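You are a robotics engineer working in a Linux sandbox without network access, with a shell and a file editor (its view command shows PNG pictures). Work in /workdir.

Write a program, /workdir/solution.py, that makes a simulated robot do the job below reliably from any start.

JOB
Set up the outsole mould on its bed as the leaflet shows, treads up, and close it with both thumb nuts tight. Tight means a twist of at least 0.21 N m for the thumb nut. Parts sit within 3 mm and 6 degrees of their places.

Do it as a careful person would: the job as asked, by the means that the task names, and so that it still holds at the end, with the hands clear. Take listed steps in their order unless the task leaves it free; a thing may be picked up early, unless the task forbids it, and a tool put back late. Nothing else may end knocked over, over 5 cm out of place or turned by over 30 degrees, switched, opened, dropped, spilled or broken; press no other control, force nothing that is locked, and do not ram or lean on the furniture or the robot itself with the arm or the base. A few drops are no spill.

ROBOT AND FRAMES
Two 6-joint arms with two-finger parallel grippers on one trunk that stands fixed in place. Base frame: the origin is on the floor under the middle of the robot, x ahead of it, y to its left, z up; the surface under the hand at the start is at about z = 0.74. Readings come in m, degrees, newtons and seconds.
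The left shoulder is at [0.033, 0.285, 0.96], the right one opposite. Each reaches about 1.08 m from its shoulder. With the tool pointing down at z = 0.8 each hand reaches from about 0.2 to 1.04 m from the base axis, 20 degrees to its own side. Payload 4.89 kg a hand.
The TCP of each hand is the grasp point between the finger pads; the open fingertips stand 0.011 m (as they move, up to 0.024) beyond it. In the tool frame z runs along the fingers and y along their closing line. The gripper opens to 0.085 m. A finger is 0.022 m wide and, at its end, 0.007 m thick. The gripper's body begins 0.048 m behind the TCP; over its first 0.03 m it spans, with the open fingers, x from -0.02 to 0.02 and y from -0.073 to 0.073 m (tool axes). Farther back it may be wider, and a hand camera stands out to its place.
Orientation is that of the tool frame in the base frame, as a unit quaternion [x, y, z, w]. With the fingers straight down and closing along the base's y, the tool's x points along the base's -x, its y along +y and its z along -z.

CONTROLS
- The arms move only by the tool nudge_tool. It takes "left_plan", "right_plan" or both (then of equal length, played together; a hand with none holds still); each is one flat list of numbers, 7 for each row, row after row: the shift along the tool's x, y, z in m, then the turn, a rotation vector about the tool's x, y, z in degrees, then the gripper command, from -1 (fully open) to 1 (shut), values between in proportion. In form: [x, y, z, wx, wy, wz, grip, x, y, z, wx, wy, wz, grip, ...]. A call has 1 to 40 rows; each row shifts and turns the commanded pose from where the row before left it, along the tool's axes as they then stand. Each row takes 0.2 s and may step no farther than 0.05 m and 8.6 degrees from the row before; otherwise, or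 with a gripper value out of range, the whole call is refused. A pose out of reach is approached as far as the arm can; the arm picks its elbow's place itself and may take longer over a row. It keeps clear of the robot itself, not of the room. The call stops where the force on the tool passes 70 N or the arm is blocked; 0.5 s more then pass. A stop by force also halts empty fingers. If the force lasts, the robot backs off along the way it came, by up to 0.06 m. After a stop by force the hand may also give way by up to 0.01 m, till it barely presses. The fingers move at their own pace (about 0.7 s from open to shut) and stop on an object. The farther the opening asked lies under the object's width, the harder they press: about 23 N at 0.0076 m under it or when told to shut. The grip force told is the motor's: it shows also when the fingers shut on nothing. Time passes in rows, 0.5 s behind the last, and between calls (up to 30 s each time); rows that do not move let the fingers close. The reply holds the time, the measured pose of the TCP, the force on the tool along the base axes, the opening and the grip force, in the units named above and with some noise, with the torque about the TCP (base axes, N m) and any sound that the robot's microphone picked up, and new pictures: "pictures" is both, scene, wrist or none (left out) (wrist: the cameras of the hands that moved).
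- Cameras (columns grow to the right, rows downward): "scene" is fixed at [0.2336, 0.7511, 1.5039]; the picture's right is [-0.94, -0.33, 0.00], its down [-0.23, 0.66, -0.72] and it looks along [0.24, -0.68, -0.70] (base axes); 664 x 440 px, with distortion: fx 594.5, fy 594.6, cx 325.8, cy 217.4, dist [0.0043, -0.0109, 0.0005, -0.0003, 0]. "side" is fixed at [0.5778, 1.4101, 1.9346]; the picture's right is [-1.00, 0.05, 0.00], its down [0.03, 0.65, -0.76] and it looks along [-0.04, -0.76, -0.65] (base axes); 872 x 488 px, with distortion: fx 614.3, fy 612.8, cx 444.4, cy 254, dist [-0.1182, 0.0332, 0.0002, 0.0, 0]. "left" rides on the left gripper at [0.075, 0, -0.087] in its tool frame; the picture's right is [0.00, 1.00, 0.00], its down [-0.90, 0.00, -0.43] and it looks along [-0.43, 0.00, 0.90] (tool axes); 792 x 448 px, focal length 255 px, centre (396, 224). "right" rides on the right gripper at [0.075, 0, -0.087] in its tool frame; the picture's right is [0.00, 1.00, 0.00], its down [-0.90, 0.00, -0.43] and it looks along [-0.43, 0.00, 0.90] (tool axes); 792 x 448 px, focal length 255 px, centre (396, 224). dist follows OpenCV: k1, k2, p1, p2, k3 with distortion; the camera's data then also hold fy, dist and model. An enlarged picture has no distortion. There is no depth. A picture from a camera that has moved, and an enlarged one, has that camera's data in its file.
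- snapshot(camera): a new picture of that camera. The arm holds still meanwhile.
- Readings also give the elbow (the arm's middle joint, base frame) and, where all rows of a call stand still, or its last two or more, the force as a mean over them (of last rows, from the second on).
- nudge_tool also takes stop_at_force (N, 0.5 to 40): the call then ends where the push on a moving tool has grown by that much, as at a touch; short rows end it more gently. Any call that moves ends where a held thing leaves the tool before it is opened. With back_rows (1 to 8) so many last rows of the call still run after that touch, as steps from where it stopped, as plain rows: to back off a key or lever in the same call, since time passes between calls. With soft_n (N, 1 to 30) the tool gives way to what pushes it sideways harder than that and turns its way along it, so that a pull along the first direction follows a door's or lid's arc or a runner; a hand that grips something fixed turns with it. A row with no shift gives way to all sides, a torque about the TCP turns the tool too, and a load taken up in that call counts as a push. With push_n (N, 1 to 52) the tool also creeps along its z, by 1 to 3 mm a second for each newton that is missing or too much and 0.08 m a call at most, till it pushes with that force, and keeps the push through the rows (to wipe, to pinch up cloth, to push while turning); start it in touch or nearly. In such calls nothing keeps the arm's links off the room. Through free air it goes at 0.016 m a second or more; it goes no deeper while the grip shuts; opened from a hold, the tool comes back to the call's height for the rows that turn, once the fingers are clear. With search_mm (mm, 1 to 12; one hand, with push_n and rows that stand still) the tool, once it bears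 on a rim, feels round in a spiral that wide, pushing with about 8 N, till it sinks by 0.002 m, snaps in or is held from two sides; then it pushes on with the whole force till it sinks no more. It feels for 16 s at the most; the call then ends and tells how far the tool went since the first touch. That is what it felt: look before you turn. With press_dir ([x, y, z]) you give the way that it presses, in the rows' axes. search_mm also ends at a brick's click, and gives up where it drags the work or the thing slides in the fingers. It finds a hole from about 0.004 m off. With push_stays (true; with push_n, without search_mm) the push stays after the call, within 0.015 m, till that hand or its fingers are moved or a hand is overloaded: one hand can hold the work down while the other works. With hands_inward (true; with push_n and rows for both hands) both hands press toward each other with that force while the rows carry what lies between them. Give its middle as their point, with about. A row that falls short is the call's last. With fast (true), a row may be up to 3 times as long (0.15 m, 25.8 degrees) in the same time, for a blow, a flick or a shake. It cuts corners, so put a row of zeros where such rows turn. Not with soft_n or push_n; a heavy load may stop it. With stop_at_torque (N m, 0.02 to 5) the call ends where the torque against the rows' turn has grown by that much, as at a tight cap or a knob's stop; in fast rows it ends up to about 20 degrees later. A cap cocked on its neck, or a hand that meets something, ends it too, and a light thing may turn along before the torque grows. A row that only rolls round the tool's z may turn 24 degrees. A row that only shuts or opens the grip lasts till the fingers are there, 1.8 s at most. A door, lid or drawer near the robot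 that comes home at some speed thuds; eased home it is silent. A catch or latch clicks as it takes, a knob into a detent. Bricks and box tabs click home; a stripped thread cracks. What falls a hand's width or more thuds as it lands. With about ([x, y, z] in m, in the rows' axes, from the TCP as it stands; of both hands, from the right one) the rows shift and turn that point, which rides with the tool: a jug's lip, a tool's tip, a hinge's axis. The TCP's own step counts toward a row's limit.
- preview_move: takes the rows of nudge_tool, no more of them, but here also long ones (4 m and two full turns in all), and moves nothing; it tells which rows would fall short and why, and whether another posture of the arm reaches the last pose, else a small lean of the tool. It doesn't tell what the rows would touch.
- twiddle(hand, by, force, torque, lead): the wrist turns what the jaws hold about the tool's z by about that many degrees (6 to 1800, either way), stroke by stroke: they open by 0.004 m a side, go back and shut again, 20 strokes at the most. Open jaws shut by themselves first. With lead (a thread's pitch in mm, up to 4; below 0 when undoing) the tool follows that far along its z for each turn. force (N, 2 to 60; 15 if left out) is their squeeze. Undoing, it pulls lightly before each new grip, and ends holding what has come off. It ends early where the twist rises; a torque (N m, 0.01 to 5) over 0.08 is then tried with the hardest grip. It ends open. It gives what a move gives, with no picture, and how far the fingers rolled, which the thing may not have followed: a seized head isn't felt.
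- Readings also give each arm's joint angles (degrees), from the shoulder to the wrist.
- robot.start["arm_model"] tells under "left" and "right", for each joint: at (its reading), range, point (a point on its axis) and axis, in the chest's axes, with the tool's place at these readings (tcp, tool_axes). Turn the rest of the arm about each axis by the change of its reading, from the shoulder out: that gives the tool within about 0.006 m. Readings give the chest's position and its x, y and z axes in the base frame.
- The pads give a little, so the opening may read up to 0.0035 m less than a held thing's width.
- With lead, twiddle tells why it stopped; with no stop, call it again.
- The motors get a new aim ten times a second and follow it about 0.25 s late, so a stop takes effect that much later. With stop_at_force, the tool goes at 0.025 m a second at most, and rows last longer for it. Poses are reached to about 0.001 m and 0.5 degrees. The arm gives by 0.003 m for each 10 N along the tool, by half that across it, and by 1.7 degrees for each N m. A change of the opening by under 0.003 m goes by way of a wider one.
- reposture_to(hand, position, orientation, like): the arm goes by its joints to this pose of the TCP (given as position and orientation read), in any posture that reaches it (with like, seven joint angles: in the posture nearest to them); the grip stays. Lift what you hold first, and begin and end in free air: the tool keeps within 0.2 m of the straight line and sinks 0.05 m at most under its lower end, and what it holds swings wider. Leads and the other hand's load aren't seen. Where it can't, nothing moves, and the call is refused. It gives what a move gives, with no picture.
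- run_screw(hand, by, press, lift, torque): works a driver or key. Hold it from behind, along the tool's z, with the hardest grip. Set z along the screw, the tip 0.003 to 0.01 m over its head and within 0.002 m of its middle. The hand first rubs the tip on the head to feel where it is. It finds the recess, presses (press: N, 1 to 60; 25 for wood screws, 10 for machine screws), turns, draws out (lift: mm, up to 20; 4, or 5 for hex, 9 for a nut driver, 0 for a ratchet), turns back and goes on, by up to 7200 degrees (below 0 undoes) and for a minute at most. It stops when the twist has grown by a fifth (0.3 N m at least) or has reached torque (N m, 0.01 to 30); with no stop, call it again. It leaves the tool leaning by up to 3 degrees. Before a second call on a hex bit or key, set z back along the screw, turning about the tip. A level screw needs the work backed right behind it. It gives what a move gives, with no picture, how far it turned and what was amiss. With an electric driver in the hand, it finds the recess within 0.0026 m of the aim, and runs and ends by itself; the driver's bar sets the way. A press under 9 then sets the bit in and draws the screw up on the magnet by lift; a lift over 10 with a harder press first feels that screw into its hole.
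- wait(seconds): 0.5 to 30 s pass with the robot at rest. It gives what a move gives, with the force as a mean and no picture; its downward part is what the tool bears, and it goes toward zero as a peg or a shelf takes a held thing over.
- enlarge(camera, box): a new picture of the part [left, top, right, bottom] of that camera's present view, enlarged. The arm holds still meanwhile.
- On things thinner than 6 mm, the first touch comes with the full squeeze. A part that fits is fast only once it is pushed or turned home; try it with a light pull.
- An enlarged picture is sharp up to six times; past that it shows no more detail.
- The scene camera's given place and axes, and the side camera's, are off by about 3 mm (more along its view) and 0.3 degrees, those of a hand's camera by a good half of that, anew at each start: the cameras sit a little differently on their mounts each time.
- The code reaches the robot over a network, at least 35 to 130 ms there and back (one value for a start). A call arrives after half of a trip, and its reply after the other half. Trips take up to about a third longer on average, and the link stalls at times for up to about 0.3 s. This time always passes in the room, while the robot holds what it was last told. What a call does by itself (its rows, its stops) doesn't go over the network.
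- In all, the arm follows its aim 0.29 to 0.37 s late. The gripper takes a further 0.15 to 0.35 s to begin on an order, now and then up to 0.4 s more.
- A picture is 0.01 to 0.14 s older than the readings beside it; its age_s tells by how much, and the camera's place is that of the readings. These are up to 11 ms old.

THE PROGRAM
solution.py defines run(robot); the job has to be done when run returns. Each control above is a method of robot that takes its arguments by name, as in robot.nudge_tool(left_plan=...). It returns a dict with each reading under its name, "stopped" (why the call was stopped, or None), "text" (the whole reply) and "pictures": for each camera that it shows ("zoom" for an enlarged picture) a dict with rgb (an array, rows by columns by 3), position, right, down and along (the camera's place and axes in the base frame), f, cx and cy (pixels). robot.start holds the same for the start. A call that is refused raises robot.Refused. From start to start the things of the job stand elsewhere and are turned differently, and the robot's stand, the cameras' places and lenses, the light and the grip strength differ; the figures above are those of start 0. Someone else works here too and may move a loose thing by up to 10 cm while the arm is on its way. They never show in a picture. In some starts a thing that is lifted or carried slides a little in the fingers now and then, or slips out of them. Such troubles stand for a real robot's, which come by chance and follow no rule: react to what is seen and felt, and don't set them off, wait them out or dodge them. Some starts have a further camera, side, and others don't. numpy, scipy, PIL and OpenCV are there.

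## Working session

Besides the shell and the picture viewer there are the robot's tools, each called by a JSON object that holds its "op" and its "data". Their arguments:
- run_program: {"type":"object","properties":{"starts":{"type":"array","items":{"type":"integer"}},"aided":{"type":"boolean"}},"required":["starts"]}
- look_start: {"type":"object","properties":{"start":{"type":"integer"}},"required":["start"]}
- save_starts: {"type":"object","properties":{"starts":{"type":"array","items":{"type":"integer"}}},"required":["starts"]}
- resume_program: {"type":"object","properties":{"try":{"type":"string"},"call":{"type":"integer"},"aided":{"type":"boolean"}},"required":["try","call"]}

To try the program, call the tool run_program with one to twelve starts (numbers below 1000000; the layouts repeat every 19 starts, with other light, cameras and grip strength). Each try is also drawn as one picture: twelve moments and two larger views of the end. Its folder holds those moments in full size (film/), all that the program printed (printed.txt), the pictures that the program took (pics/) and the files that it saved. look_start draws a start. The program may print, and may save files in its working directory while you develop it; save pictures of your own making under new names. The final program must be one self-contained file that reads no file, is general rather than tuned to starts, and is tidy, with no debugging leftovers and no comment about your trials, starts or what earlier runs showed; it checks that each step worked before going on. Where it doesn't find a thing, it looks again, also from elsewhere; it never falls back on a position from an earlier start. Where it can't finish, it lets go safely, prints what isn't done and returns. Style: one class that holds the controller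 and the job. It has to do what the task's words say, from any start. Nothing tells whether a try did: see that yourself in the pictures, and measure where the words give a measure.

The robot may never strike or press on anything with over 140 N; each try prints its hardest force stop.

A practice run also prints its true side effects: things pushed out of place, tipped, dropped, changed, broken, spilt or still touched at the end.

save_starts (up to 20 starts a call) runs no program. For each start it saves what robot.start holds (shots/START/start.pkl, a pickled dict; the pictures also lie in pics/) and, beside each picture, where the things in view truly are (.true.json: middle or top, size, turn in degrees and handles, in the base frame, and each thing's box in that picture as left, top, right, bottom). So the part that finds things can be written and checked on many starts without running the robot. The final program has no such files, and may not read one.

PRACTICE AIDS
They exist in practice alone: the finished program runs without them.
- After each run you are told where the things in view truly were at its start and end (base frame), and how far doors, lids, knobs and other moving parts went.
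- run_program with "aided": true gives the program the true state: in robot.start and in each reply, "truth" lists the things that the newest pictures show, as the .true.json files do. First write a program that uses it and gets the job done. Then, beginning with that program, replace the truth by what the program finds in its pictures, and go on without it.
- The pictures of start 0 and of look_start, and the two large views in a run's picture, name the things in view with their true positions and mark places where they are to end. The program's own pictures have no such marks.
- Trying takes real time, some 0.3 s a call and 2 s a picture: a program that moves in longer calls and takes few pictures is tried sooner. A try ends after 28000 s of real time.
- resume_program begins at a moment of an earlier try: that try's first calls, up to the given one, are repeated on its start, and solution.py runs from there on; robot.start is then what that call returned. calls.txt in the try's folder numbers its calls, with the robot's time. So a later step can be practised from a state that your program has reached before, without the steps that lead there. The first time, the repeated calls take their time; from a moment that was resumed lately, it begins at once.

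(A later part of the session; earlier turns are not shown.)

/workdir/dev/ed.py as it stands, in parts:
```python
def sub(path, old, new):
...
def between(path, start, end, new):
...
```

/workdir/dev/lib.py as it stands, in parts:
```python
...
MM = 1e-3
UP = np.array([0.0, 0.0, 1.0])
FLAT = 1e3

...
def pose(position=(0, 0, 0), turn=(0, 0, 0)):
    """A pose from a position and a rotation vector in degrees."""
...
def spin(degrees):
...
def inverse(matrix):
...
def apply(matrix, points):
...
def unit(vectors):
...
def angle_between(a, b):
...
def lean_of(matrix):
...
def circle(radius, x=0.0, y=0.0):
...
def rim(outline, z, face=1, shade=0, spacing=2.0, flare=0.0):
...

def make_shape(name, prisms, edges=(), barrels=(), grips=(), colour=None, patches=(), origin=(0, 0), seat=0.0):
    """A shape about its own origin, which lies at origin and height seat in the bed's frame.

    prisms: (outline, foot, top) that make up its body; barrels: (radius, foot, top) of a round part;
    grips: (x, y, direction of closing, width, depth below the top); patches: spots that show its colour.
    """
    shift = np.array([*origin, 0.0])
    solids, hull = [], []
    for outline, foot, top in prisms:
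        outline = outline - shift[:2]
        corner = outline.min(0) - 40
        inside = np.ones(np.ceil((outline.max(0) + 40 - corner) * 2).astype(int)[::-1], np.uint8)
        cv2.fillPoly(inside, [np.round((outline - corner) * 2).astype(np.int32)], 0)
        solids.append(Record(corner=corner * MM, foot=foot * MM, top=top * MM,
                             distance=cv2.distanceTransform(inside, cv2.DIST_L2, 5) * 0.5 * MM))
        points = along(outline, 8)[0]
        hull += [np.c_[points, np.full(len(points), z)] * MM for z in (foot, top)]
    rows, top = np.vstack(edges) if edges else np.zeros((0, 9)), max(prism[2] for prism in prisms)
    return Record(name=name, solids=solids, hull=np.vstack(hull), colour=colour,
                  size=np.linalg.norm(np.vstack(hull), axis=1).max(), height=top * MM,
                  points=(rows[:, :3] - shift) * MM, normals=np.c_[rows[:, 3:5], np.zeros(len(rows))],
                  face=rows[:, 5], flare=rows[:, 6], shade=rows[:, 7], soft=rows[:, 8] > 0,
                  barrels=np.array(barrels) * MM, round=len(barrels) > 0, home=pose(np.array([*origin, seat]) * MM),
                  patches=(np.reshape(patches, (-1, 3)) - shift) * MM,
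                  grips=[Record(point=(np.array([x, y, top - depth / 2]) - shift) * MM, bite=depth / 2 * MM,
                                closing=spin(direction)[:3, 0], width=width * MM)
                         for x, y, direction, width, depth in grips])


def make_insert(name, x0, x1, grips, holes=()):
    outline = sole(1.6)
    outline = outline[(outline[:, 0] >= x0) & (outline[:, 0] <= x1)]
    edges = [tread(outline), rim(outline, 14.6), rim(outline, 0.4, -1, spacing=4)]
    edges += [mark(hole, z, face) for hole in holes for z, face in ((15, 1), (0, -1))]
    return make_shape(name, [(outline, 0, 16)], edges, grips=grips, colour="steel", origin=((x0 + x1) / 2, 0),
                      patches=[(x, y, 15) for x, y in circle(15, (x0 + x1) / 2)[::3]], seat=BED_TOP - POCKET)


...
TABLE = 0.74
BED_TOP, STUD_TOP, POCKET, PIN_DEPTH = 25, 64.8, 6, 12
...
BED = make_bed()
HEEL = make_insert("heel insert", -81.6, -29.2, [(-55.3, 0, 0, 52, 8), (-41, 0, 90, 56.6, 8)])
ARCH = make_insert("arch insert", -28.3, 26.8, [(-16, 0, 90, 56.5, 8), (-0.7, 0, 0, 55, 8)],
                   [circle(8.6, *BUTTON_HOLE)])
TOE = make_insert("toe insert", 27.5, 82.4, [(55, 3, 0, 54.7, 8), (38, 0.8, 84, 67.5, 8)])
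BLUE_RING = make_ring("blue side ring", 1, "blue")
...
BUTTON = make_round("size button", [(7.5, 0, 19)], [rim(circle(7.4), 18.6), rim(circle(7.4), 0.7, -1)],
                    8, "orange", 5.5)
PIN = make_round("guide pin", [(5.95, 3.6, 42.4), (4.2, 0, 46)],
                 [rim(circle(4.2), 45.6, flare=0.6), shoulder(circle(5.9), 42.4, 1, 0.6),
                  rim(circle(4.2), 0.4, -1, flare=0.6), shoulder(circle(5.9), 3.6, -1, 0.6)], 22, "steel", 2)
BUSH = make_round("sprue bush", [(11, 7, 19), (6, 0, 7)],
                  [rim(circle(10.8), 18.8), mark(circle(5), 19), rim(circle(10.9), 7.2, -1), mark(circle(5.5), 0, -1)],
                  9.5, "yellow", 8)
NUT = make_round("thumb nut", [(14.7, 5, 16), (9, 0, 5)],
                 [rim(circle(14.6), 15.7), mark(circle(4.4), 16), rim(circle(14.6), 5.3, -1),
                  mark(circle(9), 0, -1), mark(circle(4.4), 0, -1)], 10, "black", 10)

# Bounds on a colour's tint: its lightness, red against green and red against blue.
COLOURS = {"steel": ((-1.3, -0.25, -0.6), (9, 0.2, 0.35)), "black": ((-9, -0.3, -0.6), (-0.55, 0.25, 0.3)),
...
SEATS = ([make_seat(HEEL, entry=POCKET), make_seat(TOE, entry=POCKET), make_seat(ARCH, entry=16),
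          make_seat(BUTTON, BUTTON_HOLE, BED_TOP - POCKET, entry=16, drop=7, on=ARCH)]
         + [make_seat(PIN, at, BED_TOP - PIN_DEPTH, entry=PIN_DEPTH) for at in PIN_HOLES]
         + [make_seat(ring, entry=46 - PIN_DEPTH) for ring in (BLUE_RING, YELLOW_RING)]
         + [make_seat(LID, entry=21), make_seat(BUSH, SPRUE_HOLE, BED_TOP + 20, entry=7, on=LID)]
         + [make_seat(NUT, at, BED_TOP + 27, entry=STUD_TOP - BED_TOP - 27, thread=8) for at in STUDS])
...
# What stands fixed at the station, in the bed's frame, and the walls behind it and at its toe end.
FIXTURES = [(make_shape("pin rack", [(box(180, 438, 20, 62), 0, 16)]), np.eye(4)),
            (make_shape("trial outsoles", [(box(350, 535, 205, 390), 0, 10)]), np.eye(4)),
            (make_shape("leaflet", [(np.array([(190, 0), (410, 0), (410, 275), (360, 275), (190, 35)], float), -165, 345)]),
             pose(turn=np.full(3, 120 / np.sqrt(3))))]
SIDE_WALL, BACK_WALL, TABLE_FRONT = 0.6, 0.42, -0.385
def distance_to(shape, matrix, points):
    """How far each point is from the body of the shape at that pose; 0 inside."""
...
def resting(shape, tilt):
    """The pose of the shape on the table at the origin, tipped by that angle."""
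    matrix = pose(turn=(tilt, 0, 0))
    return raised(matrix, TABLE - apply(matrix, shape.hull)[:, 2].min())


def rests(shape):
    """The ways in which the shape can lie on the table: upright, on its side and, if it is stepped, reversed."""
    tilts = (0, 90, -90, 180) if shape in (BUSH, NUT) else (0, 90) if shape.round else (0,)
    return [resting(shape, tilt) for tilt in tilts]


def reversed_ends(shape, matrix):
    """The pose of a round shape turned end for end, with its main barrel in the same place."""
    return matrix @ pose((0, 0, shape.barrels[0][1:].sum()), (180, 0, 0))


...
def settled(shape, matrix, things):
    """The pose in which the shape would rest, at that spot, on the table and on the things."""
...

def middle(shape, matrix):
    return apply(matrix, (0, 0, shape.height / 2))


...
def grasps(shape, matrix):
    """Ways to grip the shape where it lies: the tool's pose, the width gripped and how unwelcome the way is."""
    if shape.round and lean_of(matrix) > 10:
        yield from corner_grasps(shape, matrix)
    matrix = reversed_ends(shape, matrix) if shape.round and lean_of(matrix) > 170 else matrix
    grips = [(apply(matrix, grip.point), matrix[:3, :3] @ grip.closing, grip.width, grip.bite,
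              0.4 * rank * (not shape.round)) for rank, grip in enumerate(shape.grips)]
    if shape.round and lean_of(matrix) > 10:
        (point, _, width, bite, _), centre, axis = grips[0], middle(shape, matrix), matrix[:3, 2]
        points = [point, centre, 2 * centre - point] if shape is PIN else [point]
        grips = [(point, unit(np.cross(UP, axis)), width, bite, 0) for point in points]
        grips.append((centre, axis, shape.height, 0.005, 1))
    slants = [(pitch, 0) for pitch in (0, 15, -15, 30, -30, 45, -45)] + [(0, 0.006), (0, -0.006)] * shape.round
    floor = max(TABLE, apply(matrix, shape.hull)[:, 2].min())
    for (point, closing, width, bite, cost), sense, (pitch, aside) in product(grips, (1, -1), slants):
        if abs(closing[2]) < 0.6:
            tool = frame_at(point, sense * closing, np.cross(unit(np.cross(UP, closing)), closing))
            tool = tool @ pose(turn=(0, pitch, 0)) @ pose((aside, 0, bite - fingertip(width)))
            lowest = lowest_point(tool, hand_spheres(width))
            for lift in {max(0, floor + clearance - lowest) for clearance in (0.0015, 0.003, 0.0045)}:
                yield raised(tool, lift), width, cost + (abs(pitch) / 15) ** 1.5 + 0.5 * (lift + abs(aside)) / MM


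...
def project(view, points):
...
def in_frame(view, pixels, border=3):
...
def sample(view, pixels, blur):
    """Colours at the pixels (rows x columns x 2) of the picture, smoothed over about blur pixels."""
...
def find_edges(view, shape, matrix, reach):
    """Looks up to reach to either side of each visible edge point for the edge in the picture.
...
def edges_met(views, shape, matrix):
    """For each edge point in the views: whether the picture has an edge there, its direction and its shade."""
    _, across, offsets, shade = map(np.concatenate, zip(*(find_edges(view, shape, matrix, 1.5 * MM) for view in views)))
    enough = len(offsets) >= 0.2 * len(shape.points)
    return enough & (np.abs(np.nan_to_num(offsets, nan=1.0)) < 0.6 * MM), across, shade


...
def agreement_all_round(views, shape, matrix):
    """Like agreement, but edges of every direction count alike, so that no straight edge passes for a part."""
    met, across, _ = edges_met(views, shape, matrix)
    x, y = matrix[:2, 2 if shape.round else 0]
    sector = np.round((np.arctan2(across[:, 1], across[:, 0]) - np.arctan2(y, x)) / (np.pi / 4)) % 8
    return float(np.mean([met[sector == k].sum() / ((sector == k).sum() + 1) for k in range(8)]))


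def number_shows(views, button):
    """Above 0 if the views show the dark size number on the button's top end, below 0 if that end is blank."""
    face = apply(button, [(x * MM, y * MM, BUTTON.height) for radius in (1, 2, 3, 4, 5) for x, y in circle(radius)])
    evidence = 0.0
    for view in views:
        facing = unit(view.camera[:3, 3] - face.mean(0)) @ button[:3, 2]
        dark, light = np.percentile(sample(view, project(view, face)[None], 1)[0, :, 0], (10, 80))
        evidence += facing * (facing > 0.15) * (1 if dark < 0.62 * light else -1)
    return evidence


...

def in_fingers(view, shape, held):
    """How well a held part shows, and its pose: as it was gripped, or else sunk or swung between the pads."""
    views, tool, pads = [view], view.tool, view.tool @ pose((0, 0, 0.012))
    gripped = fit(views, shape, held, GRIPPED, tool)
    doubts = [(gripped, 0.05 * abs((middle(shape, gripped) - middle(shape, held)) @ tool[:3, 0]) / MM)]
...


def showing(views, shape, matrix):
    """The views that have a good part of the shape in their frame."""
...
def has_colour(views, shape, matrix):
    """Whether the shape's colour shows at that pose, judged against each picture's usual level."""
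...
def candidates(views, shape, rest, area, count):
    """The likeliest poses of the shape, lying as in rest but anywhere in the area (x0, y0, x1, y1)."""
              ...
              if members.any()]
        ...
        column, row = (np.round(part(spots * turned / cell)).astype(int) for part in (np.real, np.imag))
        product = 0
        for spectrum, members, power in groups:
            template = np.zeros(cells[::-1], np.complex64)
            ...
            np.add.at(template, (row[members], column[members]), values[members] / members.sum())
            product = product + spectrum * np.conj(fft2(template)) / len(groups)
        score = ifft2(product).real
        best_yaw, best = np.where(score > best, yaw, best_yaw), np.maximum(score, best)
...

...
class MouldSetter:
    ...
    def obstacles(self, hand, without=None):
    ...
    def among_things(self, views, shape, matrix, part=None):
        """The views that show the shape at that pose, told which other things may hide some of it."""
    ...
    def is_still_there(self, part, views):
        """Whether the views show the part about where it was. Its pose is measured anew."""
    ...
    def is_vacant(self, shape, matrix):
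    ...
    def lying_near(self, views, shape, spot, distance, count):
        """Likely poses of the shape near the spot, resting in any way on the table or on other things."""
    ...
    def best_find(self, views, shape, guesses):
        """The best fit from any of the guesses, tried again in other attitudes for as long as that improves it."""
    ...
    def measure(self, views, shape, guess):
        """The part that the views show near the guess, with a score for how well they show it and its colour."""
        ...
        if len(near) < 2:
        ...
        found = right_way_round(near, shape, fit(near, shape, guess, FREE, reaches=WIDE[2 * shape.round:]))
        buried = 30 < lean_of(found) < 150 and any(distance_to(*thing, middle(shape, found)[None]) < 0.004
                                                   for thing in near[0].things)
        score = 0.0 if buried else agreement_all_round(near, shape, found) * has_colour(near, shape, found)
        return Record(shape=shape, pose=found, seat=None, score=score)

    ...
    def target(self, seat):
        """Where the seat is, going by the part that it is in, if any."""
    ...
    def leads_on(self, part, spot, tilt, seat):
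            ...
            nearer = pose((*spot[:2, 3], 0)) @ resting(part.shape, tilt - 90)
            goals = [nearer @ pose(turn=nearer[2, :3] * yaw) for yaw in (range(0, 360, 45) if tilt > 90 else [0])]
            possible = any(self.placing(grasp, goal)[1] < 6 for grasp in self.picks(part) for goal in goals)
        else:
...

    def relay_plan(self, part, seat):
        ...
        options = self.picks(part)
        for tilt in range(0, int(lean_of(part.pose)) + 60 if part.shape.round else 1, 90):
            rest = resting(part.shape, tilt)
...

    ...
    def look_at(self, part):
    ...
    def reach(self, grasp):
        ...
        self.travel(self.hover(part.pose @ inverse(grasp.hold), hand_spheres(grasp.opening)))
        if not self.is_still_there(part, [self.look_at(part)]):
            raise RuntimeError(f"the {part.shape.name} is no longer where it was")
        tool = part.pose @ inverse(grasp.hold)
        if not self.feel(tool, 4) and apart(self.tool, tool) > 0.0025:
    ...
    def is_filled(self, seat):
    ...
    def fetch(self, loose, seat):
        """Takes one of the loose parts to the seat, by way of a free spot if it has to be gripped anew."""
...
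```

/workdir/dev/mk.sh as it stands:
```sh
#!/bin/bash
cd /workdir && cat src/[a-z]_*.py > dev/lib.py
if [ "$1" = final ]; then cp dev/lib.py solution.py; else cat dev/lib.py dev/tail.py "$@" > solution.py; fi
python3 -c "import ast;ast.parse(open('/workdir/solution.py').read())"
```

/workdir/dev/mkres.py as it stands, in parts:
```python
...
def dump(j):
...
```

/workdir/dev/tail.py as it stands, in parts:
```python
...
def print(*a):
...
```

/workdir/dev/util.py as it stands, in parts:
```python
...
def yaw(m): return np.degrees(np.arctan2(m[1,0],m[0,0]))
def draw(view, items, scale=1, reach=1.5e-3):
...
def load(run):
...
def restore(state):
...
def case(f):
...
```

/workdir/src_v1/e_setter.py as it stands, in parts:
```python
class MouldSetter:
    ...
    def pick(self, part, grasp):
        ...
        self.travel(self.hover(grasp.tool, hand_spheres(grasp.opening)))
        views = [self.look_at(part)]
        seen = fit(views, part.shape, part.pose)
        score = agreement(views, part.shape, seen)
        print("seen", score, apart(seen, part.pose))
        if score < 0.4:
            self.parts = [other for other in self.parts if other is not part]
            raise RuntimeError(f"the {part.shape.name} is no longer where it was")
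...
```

```bash
cd /workdir/dev; cat > /tmp/e1.py <<'E'
from ed import *
# shapes
sub('b','''def make_shape(name, prisms, edges=(), barrels=(), grips=(), colour=None, patches=(), origin=(0, 0), seat=0.0):
''','''def make_shape(name, prisms, edges=(), barrels=(), grips=(), colour=None, patches=(), origin=(0, 0), seat=0.0, hinge=0):
''')
sub('b','''    grips: (x, y, direction of closing, width, depth below the top); patches: spots that show its colour.
''','''    grips: (x, y, direction of closing, width, depth below the top); patches: spots that show its colour;
    hinge: the direction of the axis about which it can be tipped to stand on its side.
''')
sub('b','''patches=(np.reshape(patches, (-1, 3)) - shift) * MM,''','''patches=(np.reshape(patches, (-1, 3)) - shift) * MM, hinge=spin(hinge)[:3, 0],''')
sub('b','def make_insert(name, x0, x1, grips, holes=()):','def make_insert(name, x0, x1, hinge, grips, holes=()):')
sub('b','rim(outline, 0.4, -1, spacing=4)]','rim(outline, 0.4, -1)]')
sub('b','[::3]], seat=BED_TOP - POCKET)','[::3]], seat=BED_TOP - POCKET, hinge=hinge)')
sub('b','-81.6, -29.2, [(-55.3, 0, 0, 52, 8), (-41, 0, 90, 56.6, 8)])','-81.6, -29.2, 90, [(-55.3, 0, 0, 52, 8), (-42, 0, 90, 56.6, 8)])')
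sub('b','-28.3, 26.8, [(-16','-28.3, 26.8, -5.6, [(-16')
sub('b','27.5, 82.4, [(55, 3, 0, 54.7, 8), (38, 0.8, 84, 67.5, 8)])','27.5, 82.4, -90, [(55, 3, 0, 54.7, 8), (40.5, 0.8, 90, 67.2, 8)])')
sub('b','''# Bounds on a colour's tint''','''INSERTS = (HEEL, ARCH, TOE)

# Bounds on a colour's tint''')
sub('b','matrix = pose(turn=(tilt, 0, 0))\n    return raised','matrix = pose(turn=tilt * shape.hinge)\n    return raised')
between('b','def rests(shape):','def reversed_ends','''def rests(shape):
    """The ways in which the shape may come to lie on the table, upright first."""
    tilts = (0, 90, -90, 180) if shape in (BUSH, NUT) else (0, 90) if shape.round else (0, 180)[:1 + (shape in INSERTS)]
    return [resting(shape, tilt) for tilt in tilts]


''')
sub('b','''            (make_shape("leaflet", [(np.array([(190, 0), (410, 0), (410, 275), (360, 275), (190, 35)], float), -165, 345)]),
             pose(turn=np.full(3, 120 / np.sqrt(3))))]''','''            (make_shape("leaflet", [(LEAFLET_PROFILE, -165, 345)]), pose(turn=np.full(3, 120 / np.sqrt(3))))]''')
sub('b','''FIXTURES = [''','''LEAFLET_PROFILE = np.array([(190, 0), (410, 0), (410, 275), (360, 275), (190, 35)], float)
FIXTURES = [''')
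# grasps
sub('c','''    matrix = reversed_ends(shape, matrix) if shape.round and lean_of(matrix) > 170 else matrix
''','''    if lean_of(matrix) > (170 if shape.round else 120):
        matrix = reversed_ends(shape, matrix) if shape.round else matrix @ pose((0, 0, shape.height)) @ MIRROR
''')
sub('a','FLAT = 1e3','MIRROR = np.diag([1.0, 1.0, -1.0, 1.0])\nFLAT = 1e3')
sub('c','''    floor = max(TABLE, apply(matrix, shape.hull)[:, 2].min())
''','''    floor = max(TABLE, apply(matrix, shape.hull)[:, 2].min())
    clearances = 0.0015 * np.arange(1, 6 if shape.round and lean_of(matrix) > 10 else 4)
''')
sub('c','for clearance in (0.0015, 0.003, 0.0045)}','for clearance in clearances}')
# vision
sub('d','enough = len(offsets) >= 0.2 * len(shape.points)','enough = len(offsets) >= min(0.2 * len(shape.points), 50)')
between('d','def number_shows(','def in_fingers(','''def top_evidence(views, shape, matrix):
    """Inserts have ribs on their top and the button its number; below, they are blank. Above 0 if the views
    bear the pose out in this, below 0 if they speak against it. Close and square views count most."""
    radii = (1, 2, 3, 4) if shape is BUTTON else (13, 16, 19) if shape in INSERTS else ()
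    evidence = 0.0
    for view in views if radii else ():
        eye = apply(inverse(matrix), view.camera[:3, 3])
        top = eye[2] > shape.height / 2
        facing = abs(unit(eye - shape.height * top * UP)[2])
        pairs = [[((x + dx) * MM, y * MM, shape.height * top) for radius in radii for x, y in circle(radius)]
                 for dx in (-1.25, 1.25)]
        pixels = project(view, apply(matrix, pairs))
        if facing > 0.15 and in_frame(view, pixels).all():
            contrast = np.percentile(np.abs(np.diff(np.log(sample(view, pixels, 0.8).mean(2) + 5), axis=0)), 75)
            weight = facing ** 2 * view.f / np.linalg.norm(eye)
            evidence += weight * min(contrast / 0.09 - 1, 1) * (1 if top else -1)
    return evidence


def right_way_round(views, shape, matrix):
    """Tells the ends of a plain cylinder apart: a button's top has the number, a pin's is the higher one."""
    wrong = top_evidence(views, shape, matrix) < 0 if shape is BUTTON else shape is PIN and lean_of(matrix) > 90
    return reversed_ends(shape, matrix) if wrong else matrix


''')
sub('d','''        product = 0
''','''        match = 0
''')
sub('d','product = product + spectrum','match = match + spectrum')
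sub('d','score = ifft2(product).real','score = ifft2(match).real')
# setter
sub('e','''        score = 0.0 if buried else agreement_all_round(near, shape, found) * has_colour(near, shape, found)
''','''        likely = not buried and has_colour(near, shape, found) and top_evidence(near, shape, found) >= 0
        score = agreement_all_round(near, shape, found) if likely else 0.0
''')
sub('e','''            goals = [nearer @ pose(turn=nearer[2, :3] * yaw) for yaw in (range(0, 360, 45) if tilt > 90 else [0])]
''','''            yaws = [0] if part.shape.round and tilt == 90 else range(0, 360, 45)
            goals = [nearer @ pose(turn=nearer[2, :3] * yaw) for yaw in yaws]
''')
sub('e','for tilt in range(0, int(lean_of(part.pose)) + 60 if part.shape.round else 1, 90):','for tilt in range(0, int(lean_of(part.pose)) + 60, 90):')
sub('e','''        if not self.is_still_there(part, [self.look_at(part)]):
            raise RuntimeError(f"the {part.shape.name} is no longer where it was")
''','''        views = [self.look_at(part)]
        if not self.is_still_there(part, views):
            raise RuntimeError(f"the {part.shape.name} is no longer where it was")
        if lean_of(part.pose) < 30 and top_evidence(views, part.shape, part.pose) < 0:
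            raise RuntimeError(f"the {part.shape.name} lies upside down")
''')
E
PYTHONPATH=.:$PYTHONPATH python3 /tmp/e1.py; ./mk.sh; awk 'length>120{print FILENAME": "FNR}' ../src/*.py
cat > t34.py <<'E'
from util import *
import sys
for f in sys.argv[1:]:
    j,sh,tr,sv,hv=case('/tmp/cases/%s.pkl'%f)
    c=np.array(tr[0]['centre']); t0=time.time()
    table=np.tile(j.bed[:2,3],2)+(-0.37,-0.58,0.37,0.53)
    views=sv+hv[:3]
    gs=[g for rest in rests(sh) for g in candidates(sv,sh,rest,table,40) if j.is_vacant(sh,g)]
    spot=np.array([*j.last_handled.pose[:2,3],TABLE+0.02])
    gs+=j.lying_near(views,sh,spot,0.15,8)
    pool=sorted((j.measure(views,sh,g) for g in gs),key=lambda f:-f.score)
    print(f,sh.name,c,tr[0]['tilt'],tr[0]['yaw'],len(gs),'%.0fs'%(time.time()-t0))
    for p in pool[:5]: print('   %.2f'%p.score,np.round(middle(sh,p.pose)*1e3),'%.0f'%lean_of(p.pose),'%.0f'%yaw(p.pose),'ev %.0f'%top_evidence(showing(views,sh,p.pose),sh,p.pose))
    close=[v for v in hv if v.f>700 and in_frame(v,project(v,c[None]),20).all()][:3]
    if len(close)>1:
        t0=time.time()
        b=j.best_find(close,sh,[p.pose for p in pool if np.linalg.norm(middle(sh,p.pose)-c)<0.015][:8]+j.lying_near(close,sh,c,0.025,2))
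        print('  close',len(close),'%.2f'%b.score,np.round(middle(sh,b.pose)*1e3),'%.0f'%lean_of(b.pose),'%.0fs'%(time.time()-t0))
E
(PYTHONPATH=.:$PYTHONPATH python3 t34.py 016_start108_0095 016_start109_0163 016_start111_0076 016_start109_0077 016_start112_0317 > /tmp/o1 2>&1 &  PYTHONPATH=.:$PYTHONPATH python3 t34.py 014_start103_0089 016_start113_0138 016_start114_0182 016_start112_0176 014_start107_0140 > /tmp/o2 2>&1; wait); cat /tmp/o1 /tmp/o2
```

```text
../src/b_shapes.py: 101
016_start108_0095 toe insert [ 0.55 -0.54  0.75] 180 -114.0 83 55s
   0.64 [ 461. -449.  749.] 0 -147 ev 1449
   0.64 [ 461. -449.  749.] 1 -147 ev 1448
   0.63 [ 555. -536.  748.] 180 -114 ev 3677
   0.63 [ 555. -536.  748.] 180 -114 ev 3676
   0.48 [ 466. -446.  749.] 4 -147 ev 3236
016_start109_0163 arch insert [ 0.57 -0.47  0.75] 180 -35.0 86 52s
   0.74 [ 570. -466.  748.] 180 -35 ev 4051
   0.73 [ 570. -466.  748.] 180 -35 ev 4056
   0.73 [ 570. -466.  748.] 180 -35 ev 4049
   0.73 [ 570. -466.  748.] 180 -35 ev 4050
   0.29 [ 566. -464.  751.] 177 -37 ev 4182
  close 3 0.78 [ 570. -466.  748.] 179 5s
016_start111_0076 heel insert [ 0.67 -0.37  0.76] 162 36.0 86 45s
   0.57 [ 667. -370.  755.] 160 37 ev 4715
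   0.55 [ 667. -370.  755.] 160 37 ev 4717
   0.55 [ 667. -370.  755.] 160 37 ev 4710
   0.50 [ 614. -435.  749.] 1 22 ev 1473
   0.49 [ 580. -322.  749.] 2 107 ev 2604
  close 3 0.43 [ 667. -369.  754.] 161 4s
016_start109_0077 heel insert [ 0.63 -0.04  0.77] 7 -120.0 83 56s
   0.94 [633. -45. 771.] 7 -120 ev 7111
   0.94 [633. -45. 771.] 7 -120 ev 7111
   0.94 [633. -45. 771.] 7 -120 ev 7111
   0.94 [633. -45. 771.] 7 -120 ev 7112
   0.94 [633. -45. 771.] 7 -120 ev 7111
  close 3 0.92 [633. -45. 771.] 7 4s
016_start112_0317 size button [ 0.57 -0.05  0.78] 64 -25.0 87 18s
   0.43 [569. -48. 781.] 100 128 ev 481
   0.37 [570. -49. 783.] 8 -0 ev 7647
   0.33 [567. -44. 784.] 92 29 ev 467
   0.00 [807. 359. 750.] 0 0 ev 241
   0.00 [832. 318. 750.] 0 0 ev -3
  close 3 0.74 [571. -47. 780.] 69 3s
014_start103_0089 heel insert [ 0.43 -0.34  0.75] 0 36.0 90 45s
   0.88 [ 431. -338.  749.] 1 36 ev 7956
   0.88 [ 431. -338.  749.] 1 36 ev 7958
   0.88 [ 431. -338.  749.] 1 36 ev 7958
   0.88 [ 431. -338.  749.] 1 36 ev 7958
   0.88 [ 431. -338.  749.] 1 36 ev 7956
016_start113_0138 heel insert [0.62 0.   0.77] 7 -97.0 86 54s
   0.93 [617.   1. 771.] 7 -97 ev 7695
   0.93 [617.   1. 771.] 7 -97 ev 7696
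   0.93 [617.   1. 771.] 7 -97 ev 7695
   0.93 [617.   1. 771.] 7 -97 ev 7696
   0.67 [618.   8. 770.] 7 -97 ev 7658
  close 3 0.96 [617.   1. 771.] 7 4s
016_start114_0182 arch insert [0.57 0.   0.77] 6 -89.0 82 64s
   0.95 [566.   1. 771.] 6 -89 ev 8984
   0.95 [566.   1. 771.] 6 -89 ev 8982
   0.95 [566.   1. 771.] 6 -89 ev 8982
   0.79 [566.   1. 771.] 5 -89 ev 9138
   0.40 [567.  -1. 775.] 6 -94 ev 10129
  close 3 0.94 [566.   1. 771.] 6 8s
016_start112_0176 arch insert [ 0.29 -0.27  0.75] 0 39.0 95 62s
   0.90 [ 291. -273.  749.] 0 39 ev 8363
   0.90 [ 291. -273.  749.] 0 39 ev 8363
   0.90 [ 291. -273.  749.] 0 39 ev 8363
   0.90 [ 291. -273.  749.] 0 39 ev 8363
   0.90 [ 291. -273.  749.] 0 39 ev 8363
  close 3 0.90 [ 291. -273.  749.] 0 5s
014_start107_0140 size button [ 0.52 -0.36  0.75] 90 61.0 88 18s
   0.81 [ 524. -359.  747.] 90 61 ev 1315
   0.34 [ 524. -362.  748.] 79 148 ev 183
   0.00 [974. 321. 747.] 174 0 ev 186
   0.00 [943. 286. 752.] 173 0 ev 1293
   0.00 [761. 550. 750.] 0 0 ev -879
  close 3 0.83 [ 524. -359.  747.] 91 1s
```

```bash
cd /workdir/dev; cat > /tmp/l.py <<'E'
from util import *
ims=[]
for f,yw in (('016_start108_0095',-114),('016_start109_0163',-35),('016_start111_0076',37)):
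    j,sh,tr,sv,hv=case('/tmp/cases/%s.pkl'%f)
    c=np.array(tr[0]['centre'])
    vs=[v for v in hv+sv if in_frame(v,project(v,c[None]),40).all()]
    gs=[g for g in j.lying_near(vs,sh,c,0.02,2) if lean_of(g)>90]
    b=j.best_find(vs,sh,gs); m=b.pose; print(b.score,lean_of(m),middle(sh,m)*1e3)
    vs=sorted(j.among_things(vs,sh,m),key=lambda v:np.linalg.norm(v.camera[:3,3]-c)/v.f)
    for v in vs:
        p,a,o,s=find_edges(v,sh,m,1.5e-3); z=apply(inverse(m),p)[:,2]
        print('  ',v.number,[('%d %.2f %.2f'%(k.sum(),np.mean(np.abs(np.nan_to_num(o[k],nan=1))<6e-4),np.nanmedian(o[k])*1e3)) for k in (z<0.005,z>0.005) if k.any()])
    for v in vs[:2]+vs[-2:-1]:
        p=project(v,c[None])[0]; r=0.055*v.f/np.linalg.norm(v.camera[:3,3]-c)
        k=200/r
        im=draw(v,[(sh,m)],k); im=cv2.warpAffine(im,np.array([[1,0,200-p[0]*k],[0,1,170-p[1]*k]]),(400,340))
        ims.append(im)
cv2.imwrite('/tmp/a.png',np.vstack([np.hstack(ims[i:i+3]) for i in (0,3,6)]))
E
PYTHONPATH=.:$PYTHONPATH python3 /tmp/l.py 2>&1 | cut -c1-400
```

```text
0.6320475613972867 179.85304656864258 [ 554.71 -535.58  748.49]
   56 ['105 0.89 0.02', '63 0.60 0.13']
   55 ['105 0.91 0.01', '59 0.47 0.62']
   54 ['105 0.98 -0.09', '56 0.84 0.29']
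   44 ['80 0.88 0.09', '43 0.19 0.66']
   43 ['105 0.93 0.01', '60 0.78 0.25']
0.7281643450954257 179.72803440564664 [ 569.81 -465.74  747.8 ]
   87 ['141 0.70 -0.01', '55 0.96 -0.01']
   86 ['141 0.67 0.01', '55 0.95 0.00']
   85 ['141 0.96 -0.17', '54 0.80 -0.17']
   84 ['141 0.96 -0.15', '52 0.13 -0.36']
   83 ['141 0.84 0.01', '50 0.14 1.05']
   71 ['141 0.89 -0.13', '28 0.11 0.84']
   82 ['141 0.87 -0.18', '55 0.22 0.90']
0.5243495872759709 160.60501253779088 [ 667.28 -369.57  754.54]
   67 ['53 0.53 -0.51', '5 0.80 0.45']
   68 ['62 0.87 -0.37', '48 0.85 -0.11']
   66 ['62 0.95 -0.32', '36 0.78 0.18']
   62 ['61 0.36 0.20', '33 0.97 0.19']
   38 ['94 0.83 -0.12', '54 0.87 0.07']
   33 ['94 0.83 -0.21', '33 0.79 0.40']
   37 ['89 0.83 -0.36', '39 0.74 0.22']
   34 ['89 0.66 -0.26', '44 0.32 -0.78']
```

View /tmp/a.png

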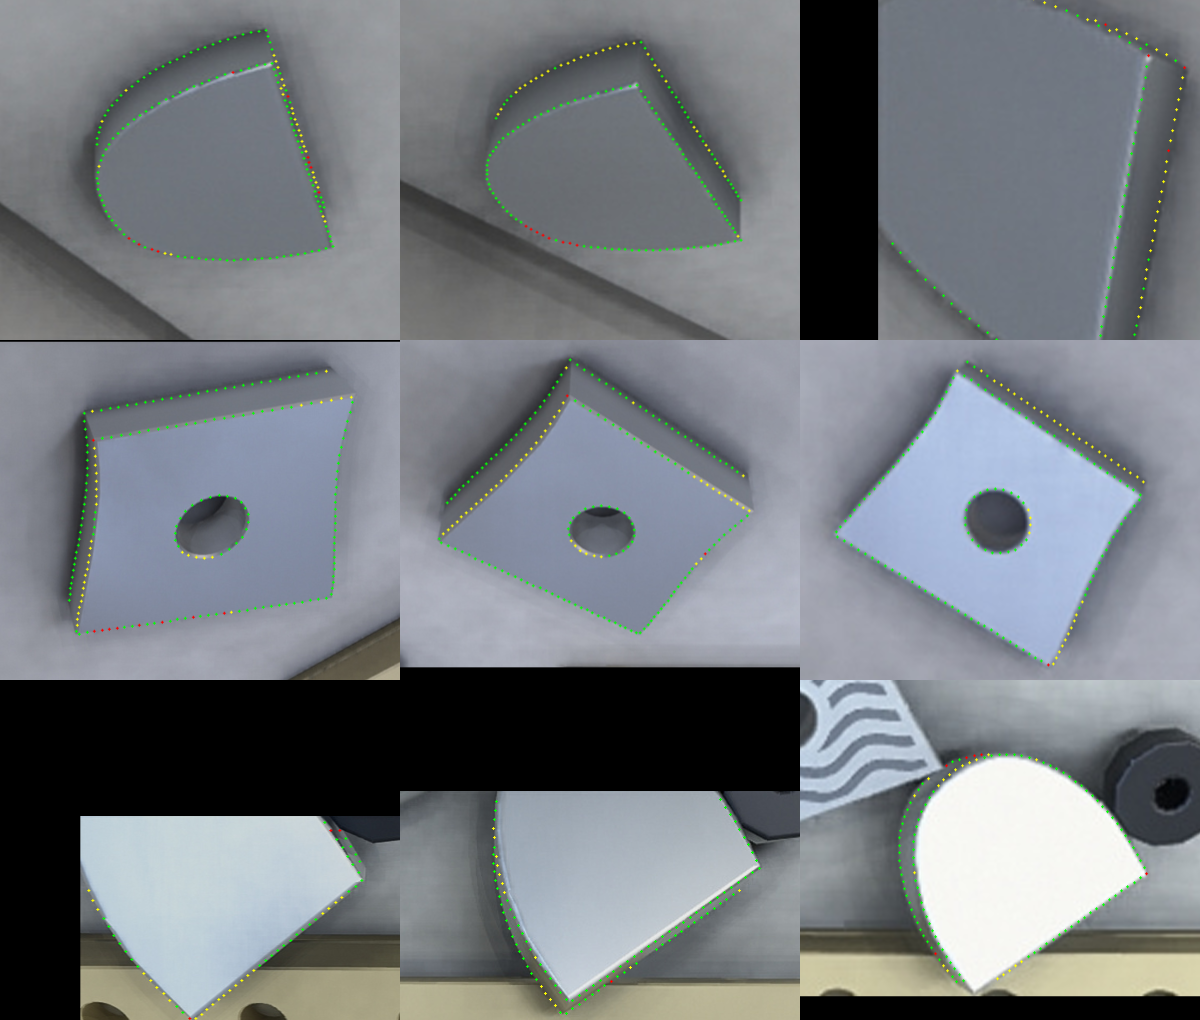

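```bash
cd /workdir/dev; cat > /tmp/e1.py <<'E'
from ed import *
sub('b','''colour=None, patches=(), origin=(0, 0), seat=0.0, hinge=0):''','''colour=None, patches=(), origin=(0, 0), seat=0, hinge=0):''')
sub('d','''    """Like agreement, but edges of every direction count alike, so that no straight edge passes for a part."""''',
'''    """Like agreement, but edges of every direction count alike, so that no straight edge passes for a part.
    A shape with corners may lack two of the eight directions."""''')
sub('d','''    return float(np.mean([met[sector == k].sum() / ((sector == k).sum() + 1) for k in range(8)]))''',
'''    shares = sorted(met[sector == k].sum() / ((sector == k).sum() + 1) for k in range(8))
    return float(np.mean(shares if shape.round else shares[2:]))''')
sub('b','''def middle(shape, matrix):''','''def is_buried(shape, matrix, things):
    """Whether the pose has the shape within one of the things, other than in a hole or in the bed's pocket."""
    if shape.round:
        centre = middle(shape, matrix)[None]
        return 30 < lean_of(matrix) < 150 and any(distance_to(*thing, centre) < 0.004 for thing in things)
    core = apply(matrix, shape.patches * (1, 1, 0.5))
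    return any(distance_to(other, at, core).mean() < 2 * MM for other, at in things if other is not BED)


def middle(shape, matrix):''')
between('e','''        buried = 30 <''','''        score = agreement_all_round''','''        likely = has_colour(near, shape, found) and top_evidence(near, shape, found) >= 0 \\
            and not is_buried(shape, found, near[0].things)
''')
E
PYTHONPATH=.:$PYTHONPATH python3 /tmp/e1.py; ./mk.sh; awk 'length>120{print FILENAME": "FNR}' ../src/*.py
sed -i 's/for p in pool\[:5\]: print/for p in [p for p in pool if np.linalg.norm(middle(sh,p.pose)-c)<0.004][:1]+[p for p in pool if np.linalg.norm(middle(sh,p.pose)-c)>0.01][:3]: print/' t34.py
(PYTHONPATH=.:$PYTHONPATH python3 t34.py 016_start108_0095 016_start109_0163 016_start111_0076 016_start103_0398  > /tmp/o1 2>&1 &  PYTHONPATH=.:$PYTHONPATH python3 t34.py 014_start103_0089 016_start113_0451 016_start114_0095 016_start113_0074 > /tmp/o2 2>&1; wait); cat /tmp/o1 /tmp/o2
```

```text
../src/b_shapes.py: 101
016_start108_0095 toe insert [ 0.55 -0.54  0.75] 180 -114.0 83 51s
   0.84 [ 555. -536.  748.] 180 -114 ev 3677
   0.36 [ 454. -446.  762.] 15 -152 ev 1196
   0.34 [ 548. -524.  755.] 170 -113 ev 6262
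   0.33 [ 453. -446.  761.] 13 -148 ev 1243
016_start109_0163 arch insert [ 0.57 -0.47  0.75] 180 -35.0 86 50s
   0.81 [ 570. -466.  748.] 180 -35 ev 4056
   0.33 [ 662. -450.  771.] 179 0 ev 720
   0.29 [ 662. -450.  771.] 179 179 ev 733
   0.28 [816. 337. 751.] 155 148 ev 1245
  close 3 0.87 [ 570. -466.  748.] 179 4s
016_start111_0076 heel insert [ 0.67 -0.37  0.76] 162 36.0 86 43s
   0.76 [ 667. -370.  755.] 160 37 ev 4715
   0.52 [ 580. -322.  749.] 2 107 ev 2604
   0.50 [ 607. -438.  749.] 2 22 ev 1496
   0.00 [ 614. -435.  749.] 1 22 ev 1473
  close 3 0.57 [ 667. -369.  754.] 161 3s
016_start103_0398 lid [0.81 0.36 0.76] 0 105.0 78 19s
   0.91 [807. 359. 756.] 0 105 ev 0
   0.35 [789. 386. 755.] 3 -37 ev 0
   0.23 [803. 373. 756.] 1 105 ev 0
   0.23 [803. 373. 756.] 1 105 ev 0
014_start103_0089 heel insert [ 0.43 -0.34  0.75] 0 36.0 90 45s
   0.93 [ 431. -338.  749.] 1 36 ev 7958
   0.64 [ 444. -329.  749.] 1 -144 ev 5930
   0.63 [ 444. -329.  749.] 1 -144 ev 5933
   0.59 [ 419. -347.  748.] 1 36 ev 8105
016_start113_0451 yellow side ring [ 0.59 -0.04  0.81] 2 -87.0 44 15s
   0.23 [590. -44. 793.] 20 -87 ev 0
   0.20 [590. -42. 791.] 20 -87 ev 0
   0.19 [590. -42. 789.] 17 -87 ev 0
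016_start114_0095 toe insert [ 0.5  -0.18  0.75] 0 -65.0 88 53s
   0.94 [ 500. -184.  749.] 0 -65 ev 6925
   0.60 [ 492. -168.  749.] 1 115 ev 7051
   0.59 [577. -56. 757.] 178 -82 ev 4377
   0.57 [ 506. -197.  749.] 0 -65 ev 6791
  close 3 0.97 [ 500. -184.  749.] 0 6s
016_start113_0074 heel insert [ 0.76 -0.52  0.75] 0 20.0 91 42s
   0.96 [ 759. -521.  749.] 0 19 ev 8673
   0.60 [ 774. -516.  749.] 0 -161 ev 8497
   0.58 [ 746. -526.  749.] 1 19 ev 8721
   0.58 [ 746. -526.  749.] 1 19 ev 8730
  close 2 0.95 [ 760. -521.  749.] 0 3s
```

```bash
cd /workdir/dev; cat > /tmp/e1.py <<'E'
from ed import *
between('b','''    core = apply(matrix, shape.patches * (1, 1, 0.5))
    return any(distance_to(other''','''def middle(''','''    core = apply(matrix, shape.patches * (1, 1, 0.55))
    return any((distance_to(*thing, core) == 0).mean() > 0.2 for thing in things)


''')
sub('b','''    return make_shape(name, [(outline, 0, 16)], edges, grips=grips, colour="steel", origin=((x0 + x1) / 2, 0),
                      patches=[(x, y, 15) for x, y in circle(15, (x0 + x1) / 2)[::3]], seat=BED_TOP - POCKET, hinge=hinge)''',
'''    return make_shape(name, [(outline, 0, 16)], edges, grips=grips, colour="steel", origin=((x0 + x1) / 2, 0),
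                      patches=[(x, y, 15) for x, y in circle(15, (x0 + x1) / 2)[::3]], seat=BED_TOP - POCKET,
                      hinge=hinge)''')
E
PYTHONPATH=.:$PYTHONPATH python3 /tmp/e1.py; ./mk.sh; awk 'length>120{print FILENAME": "FNR}' ../src/*.py
cat > t35.py <<'E'
"""dry run: overturned / standing inserts"""
from dry import *
import sys
rng=np.random.default_rng(int(sys.argv[1]))
S=pickle.load(open('/tmp/states.pkl','rb')); t00=time.time()
while time.time()-t00<float(sys.argv[2]):
    run,s=S[rng.integers(len(S))]
    j=restore(s); j.__class__=Dry; j._t={}; j.aim=j.tool; j.n=0; j.leans=[]
    seat=next(x for x in SEATS if not j.is_filled(x)); sh=seat.shape
    if sh not in INSERTS: continue
    part=next(p for p in j.parts if p.shape is sh and p.seat is None)
    t=rng.random()*1.1; spot=part.pose[:3,3]*(1-t)+j.target(seat)[:3,3]*t+rng.normal(0,0.05,3); spot[2]=0
    m=pose(spot,(0,0,rng.uniform(0,360)))@resting(sh,180)
    if np.abs(apply(inverse(j.bed),spot)[0])>0.55: continue
    th=j.obstacles('left',part); m2=settled(sh,m,th)
    if angle_between(m2[:3,2],m[:3,2])>20: continue
    part.pose=m2; t0=time.time()
    try: j.fetch([part],seat); out='ok'
    except RuntimeError as e:
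        out=str(e); nm='/tmp/fail_%s_%d.pkl'%(sys.argv[1],time.time()-t00); pickle.dump((s,m2),open(nm,'wb')); out+=' '+nm
    print(sh.name,run[4:],s['call'],np.round(apply(inverse(j.bed),middle(sh,m2))*1e3),'%.0f'%lean_of(m2),out,j.leans,'%.0fs'%(time.time()-t0),flush=True)
E
(PYTHONPATH=.:$PYTHONPATH python3 t35.py 1 200 > /tmp/o1 2>&1 &  PYTHONPATH=.:$PYTHONPATH python3 t35.py 2 200 > /tmp/o2 2>&1; wait); cat /tmp/o1 /tmp/o2
```

```text
Traceback (most recent call last):
  File "/workdir/dev/t35.py", line 18, in <module>
    try: j.fetch([part],seat); out='ok'
         ~~~~~~~^^^^^^^^^^^^^
  File "/workdir/dev/lib.py", line 1356, in fetch
    self.pick(grasp)
    ~~~~~~~~~^^^^^^^
  File "/workdir/dev/dry.py", line 15, in pick
    def pick(s,g): s._w=g.width-0.001; s.n+=1; s.leans.append(round(180-lean_of(g.part.pose@inverse(g.hold)))); super().pick(g)
                                                                                                                ~~~~~~~~~~~~^^^
  File "/workdir/dev/lib.py", line 1232, in pick
    self.reach(grasp)
    ~~~~~~~~~~^^^^^^^
  File "/workdir/dev/lib.py", line 1224, in reach
    if lean_of(part.pose) < 30 and top_evidence(views, part.shape, part.pose) < 0:
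                                   ~~~~~~~~~~~~^^^^^^^^^^^^^^^^^^^^^^^^^^^^^^
  File "/workdir/dev/lib.py", line 690, in top_evidence
    eye = apply(inverse(matrix), view.camera[:3, 3])
                                 ^^^^^^^^^^^
AttributeError: 'NoneType' object has no attribute 'camera'
Traceback (most recent call last):
  File "/workdir/dev/t35.py", line 18, in <module>
    try: j.fetch([part],seat); out='ok'
         ~~~~~~~^^^^^^^^^^^^^
  File "/workdir/dev/lib.py", line 1356, in fetch
    self.pick(grasp)
    ~~~~~~~~~^^^^^^^
  File "/workdir/dev/dry.py", line 15, in pick
    def pick(s,g): s._w=g.width-0.001; s.n+=1; s.leans.append(round(180-lean_of(g.part.pose@inverse(g.hold)))); super().pick(g)
                                                                                                                ~~~~~~~~~~~~^^^
  File "/workdir/dev/lib.py", line 1232, in pick
    self.reach(grasp)
    ~~~~~~~~~~^^^^^^^
  File "/workdir/dev/lib.py", line 1224, in reach
    if lean_of(part.pose) < 30 and top_evidence(views, part.shape, part.pose) < 0:
                                   ~~~~~~~~~~~~^^^^^^^^^^^^^^^^^^^^^^^^^^^^^^
  File "/workdir/dev/lib.py", line 690, in top_evidence
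    eye = apply(inverse(matrix), view.camera[:3, 3])
                                 ^^^^^^^^^^^
AttributeError: 'NoneType' object has no attribute 'camera'
```

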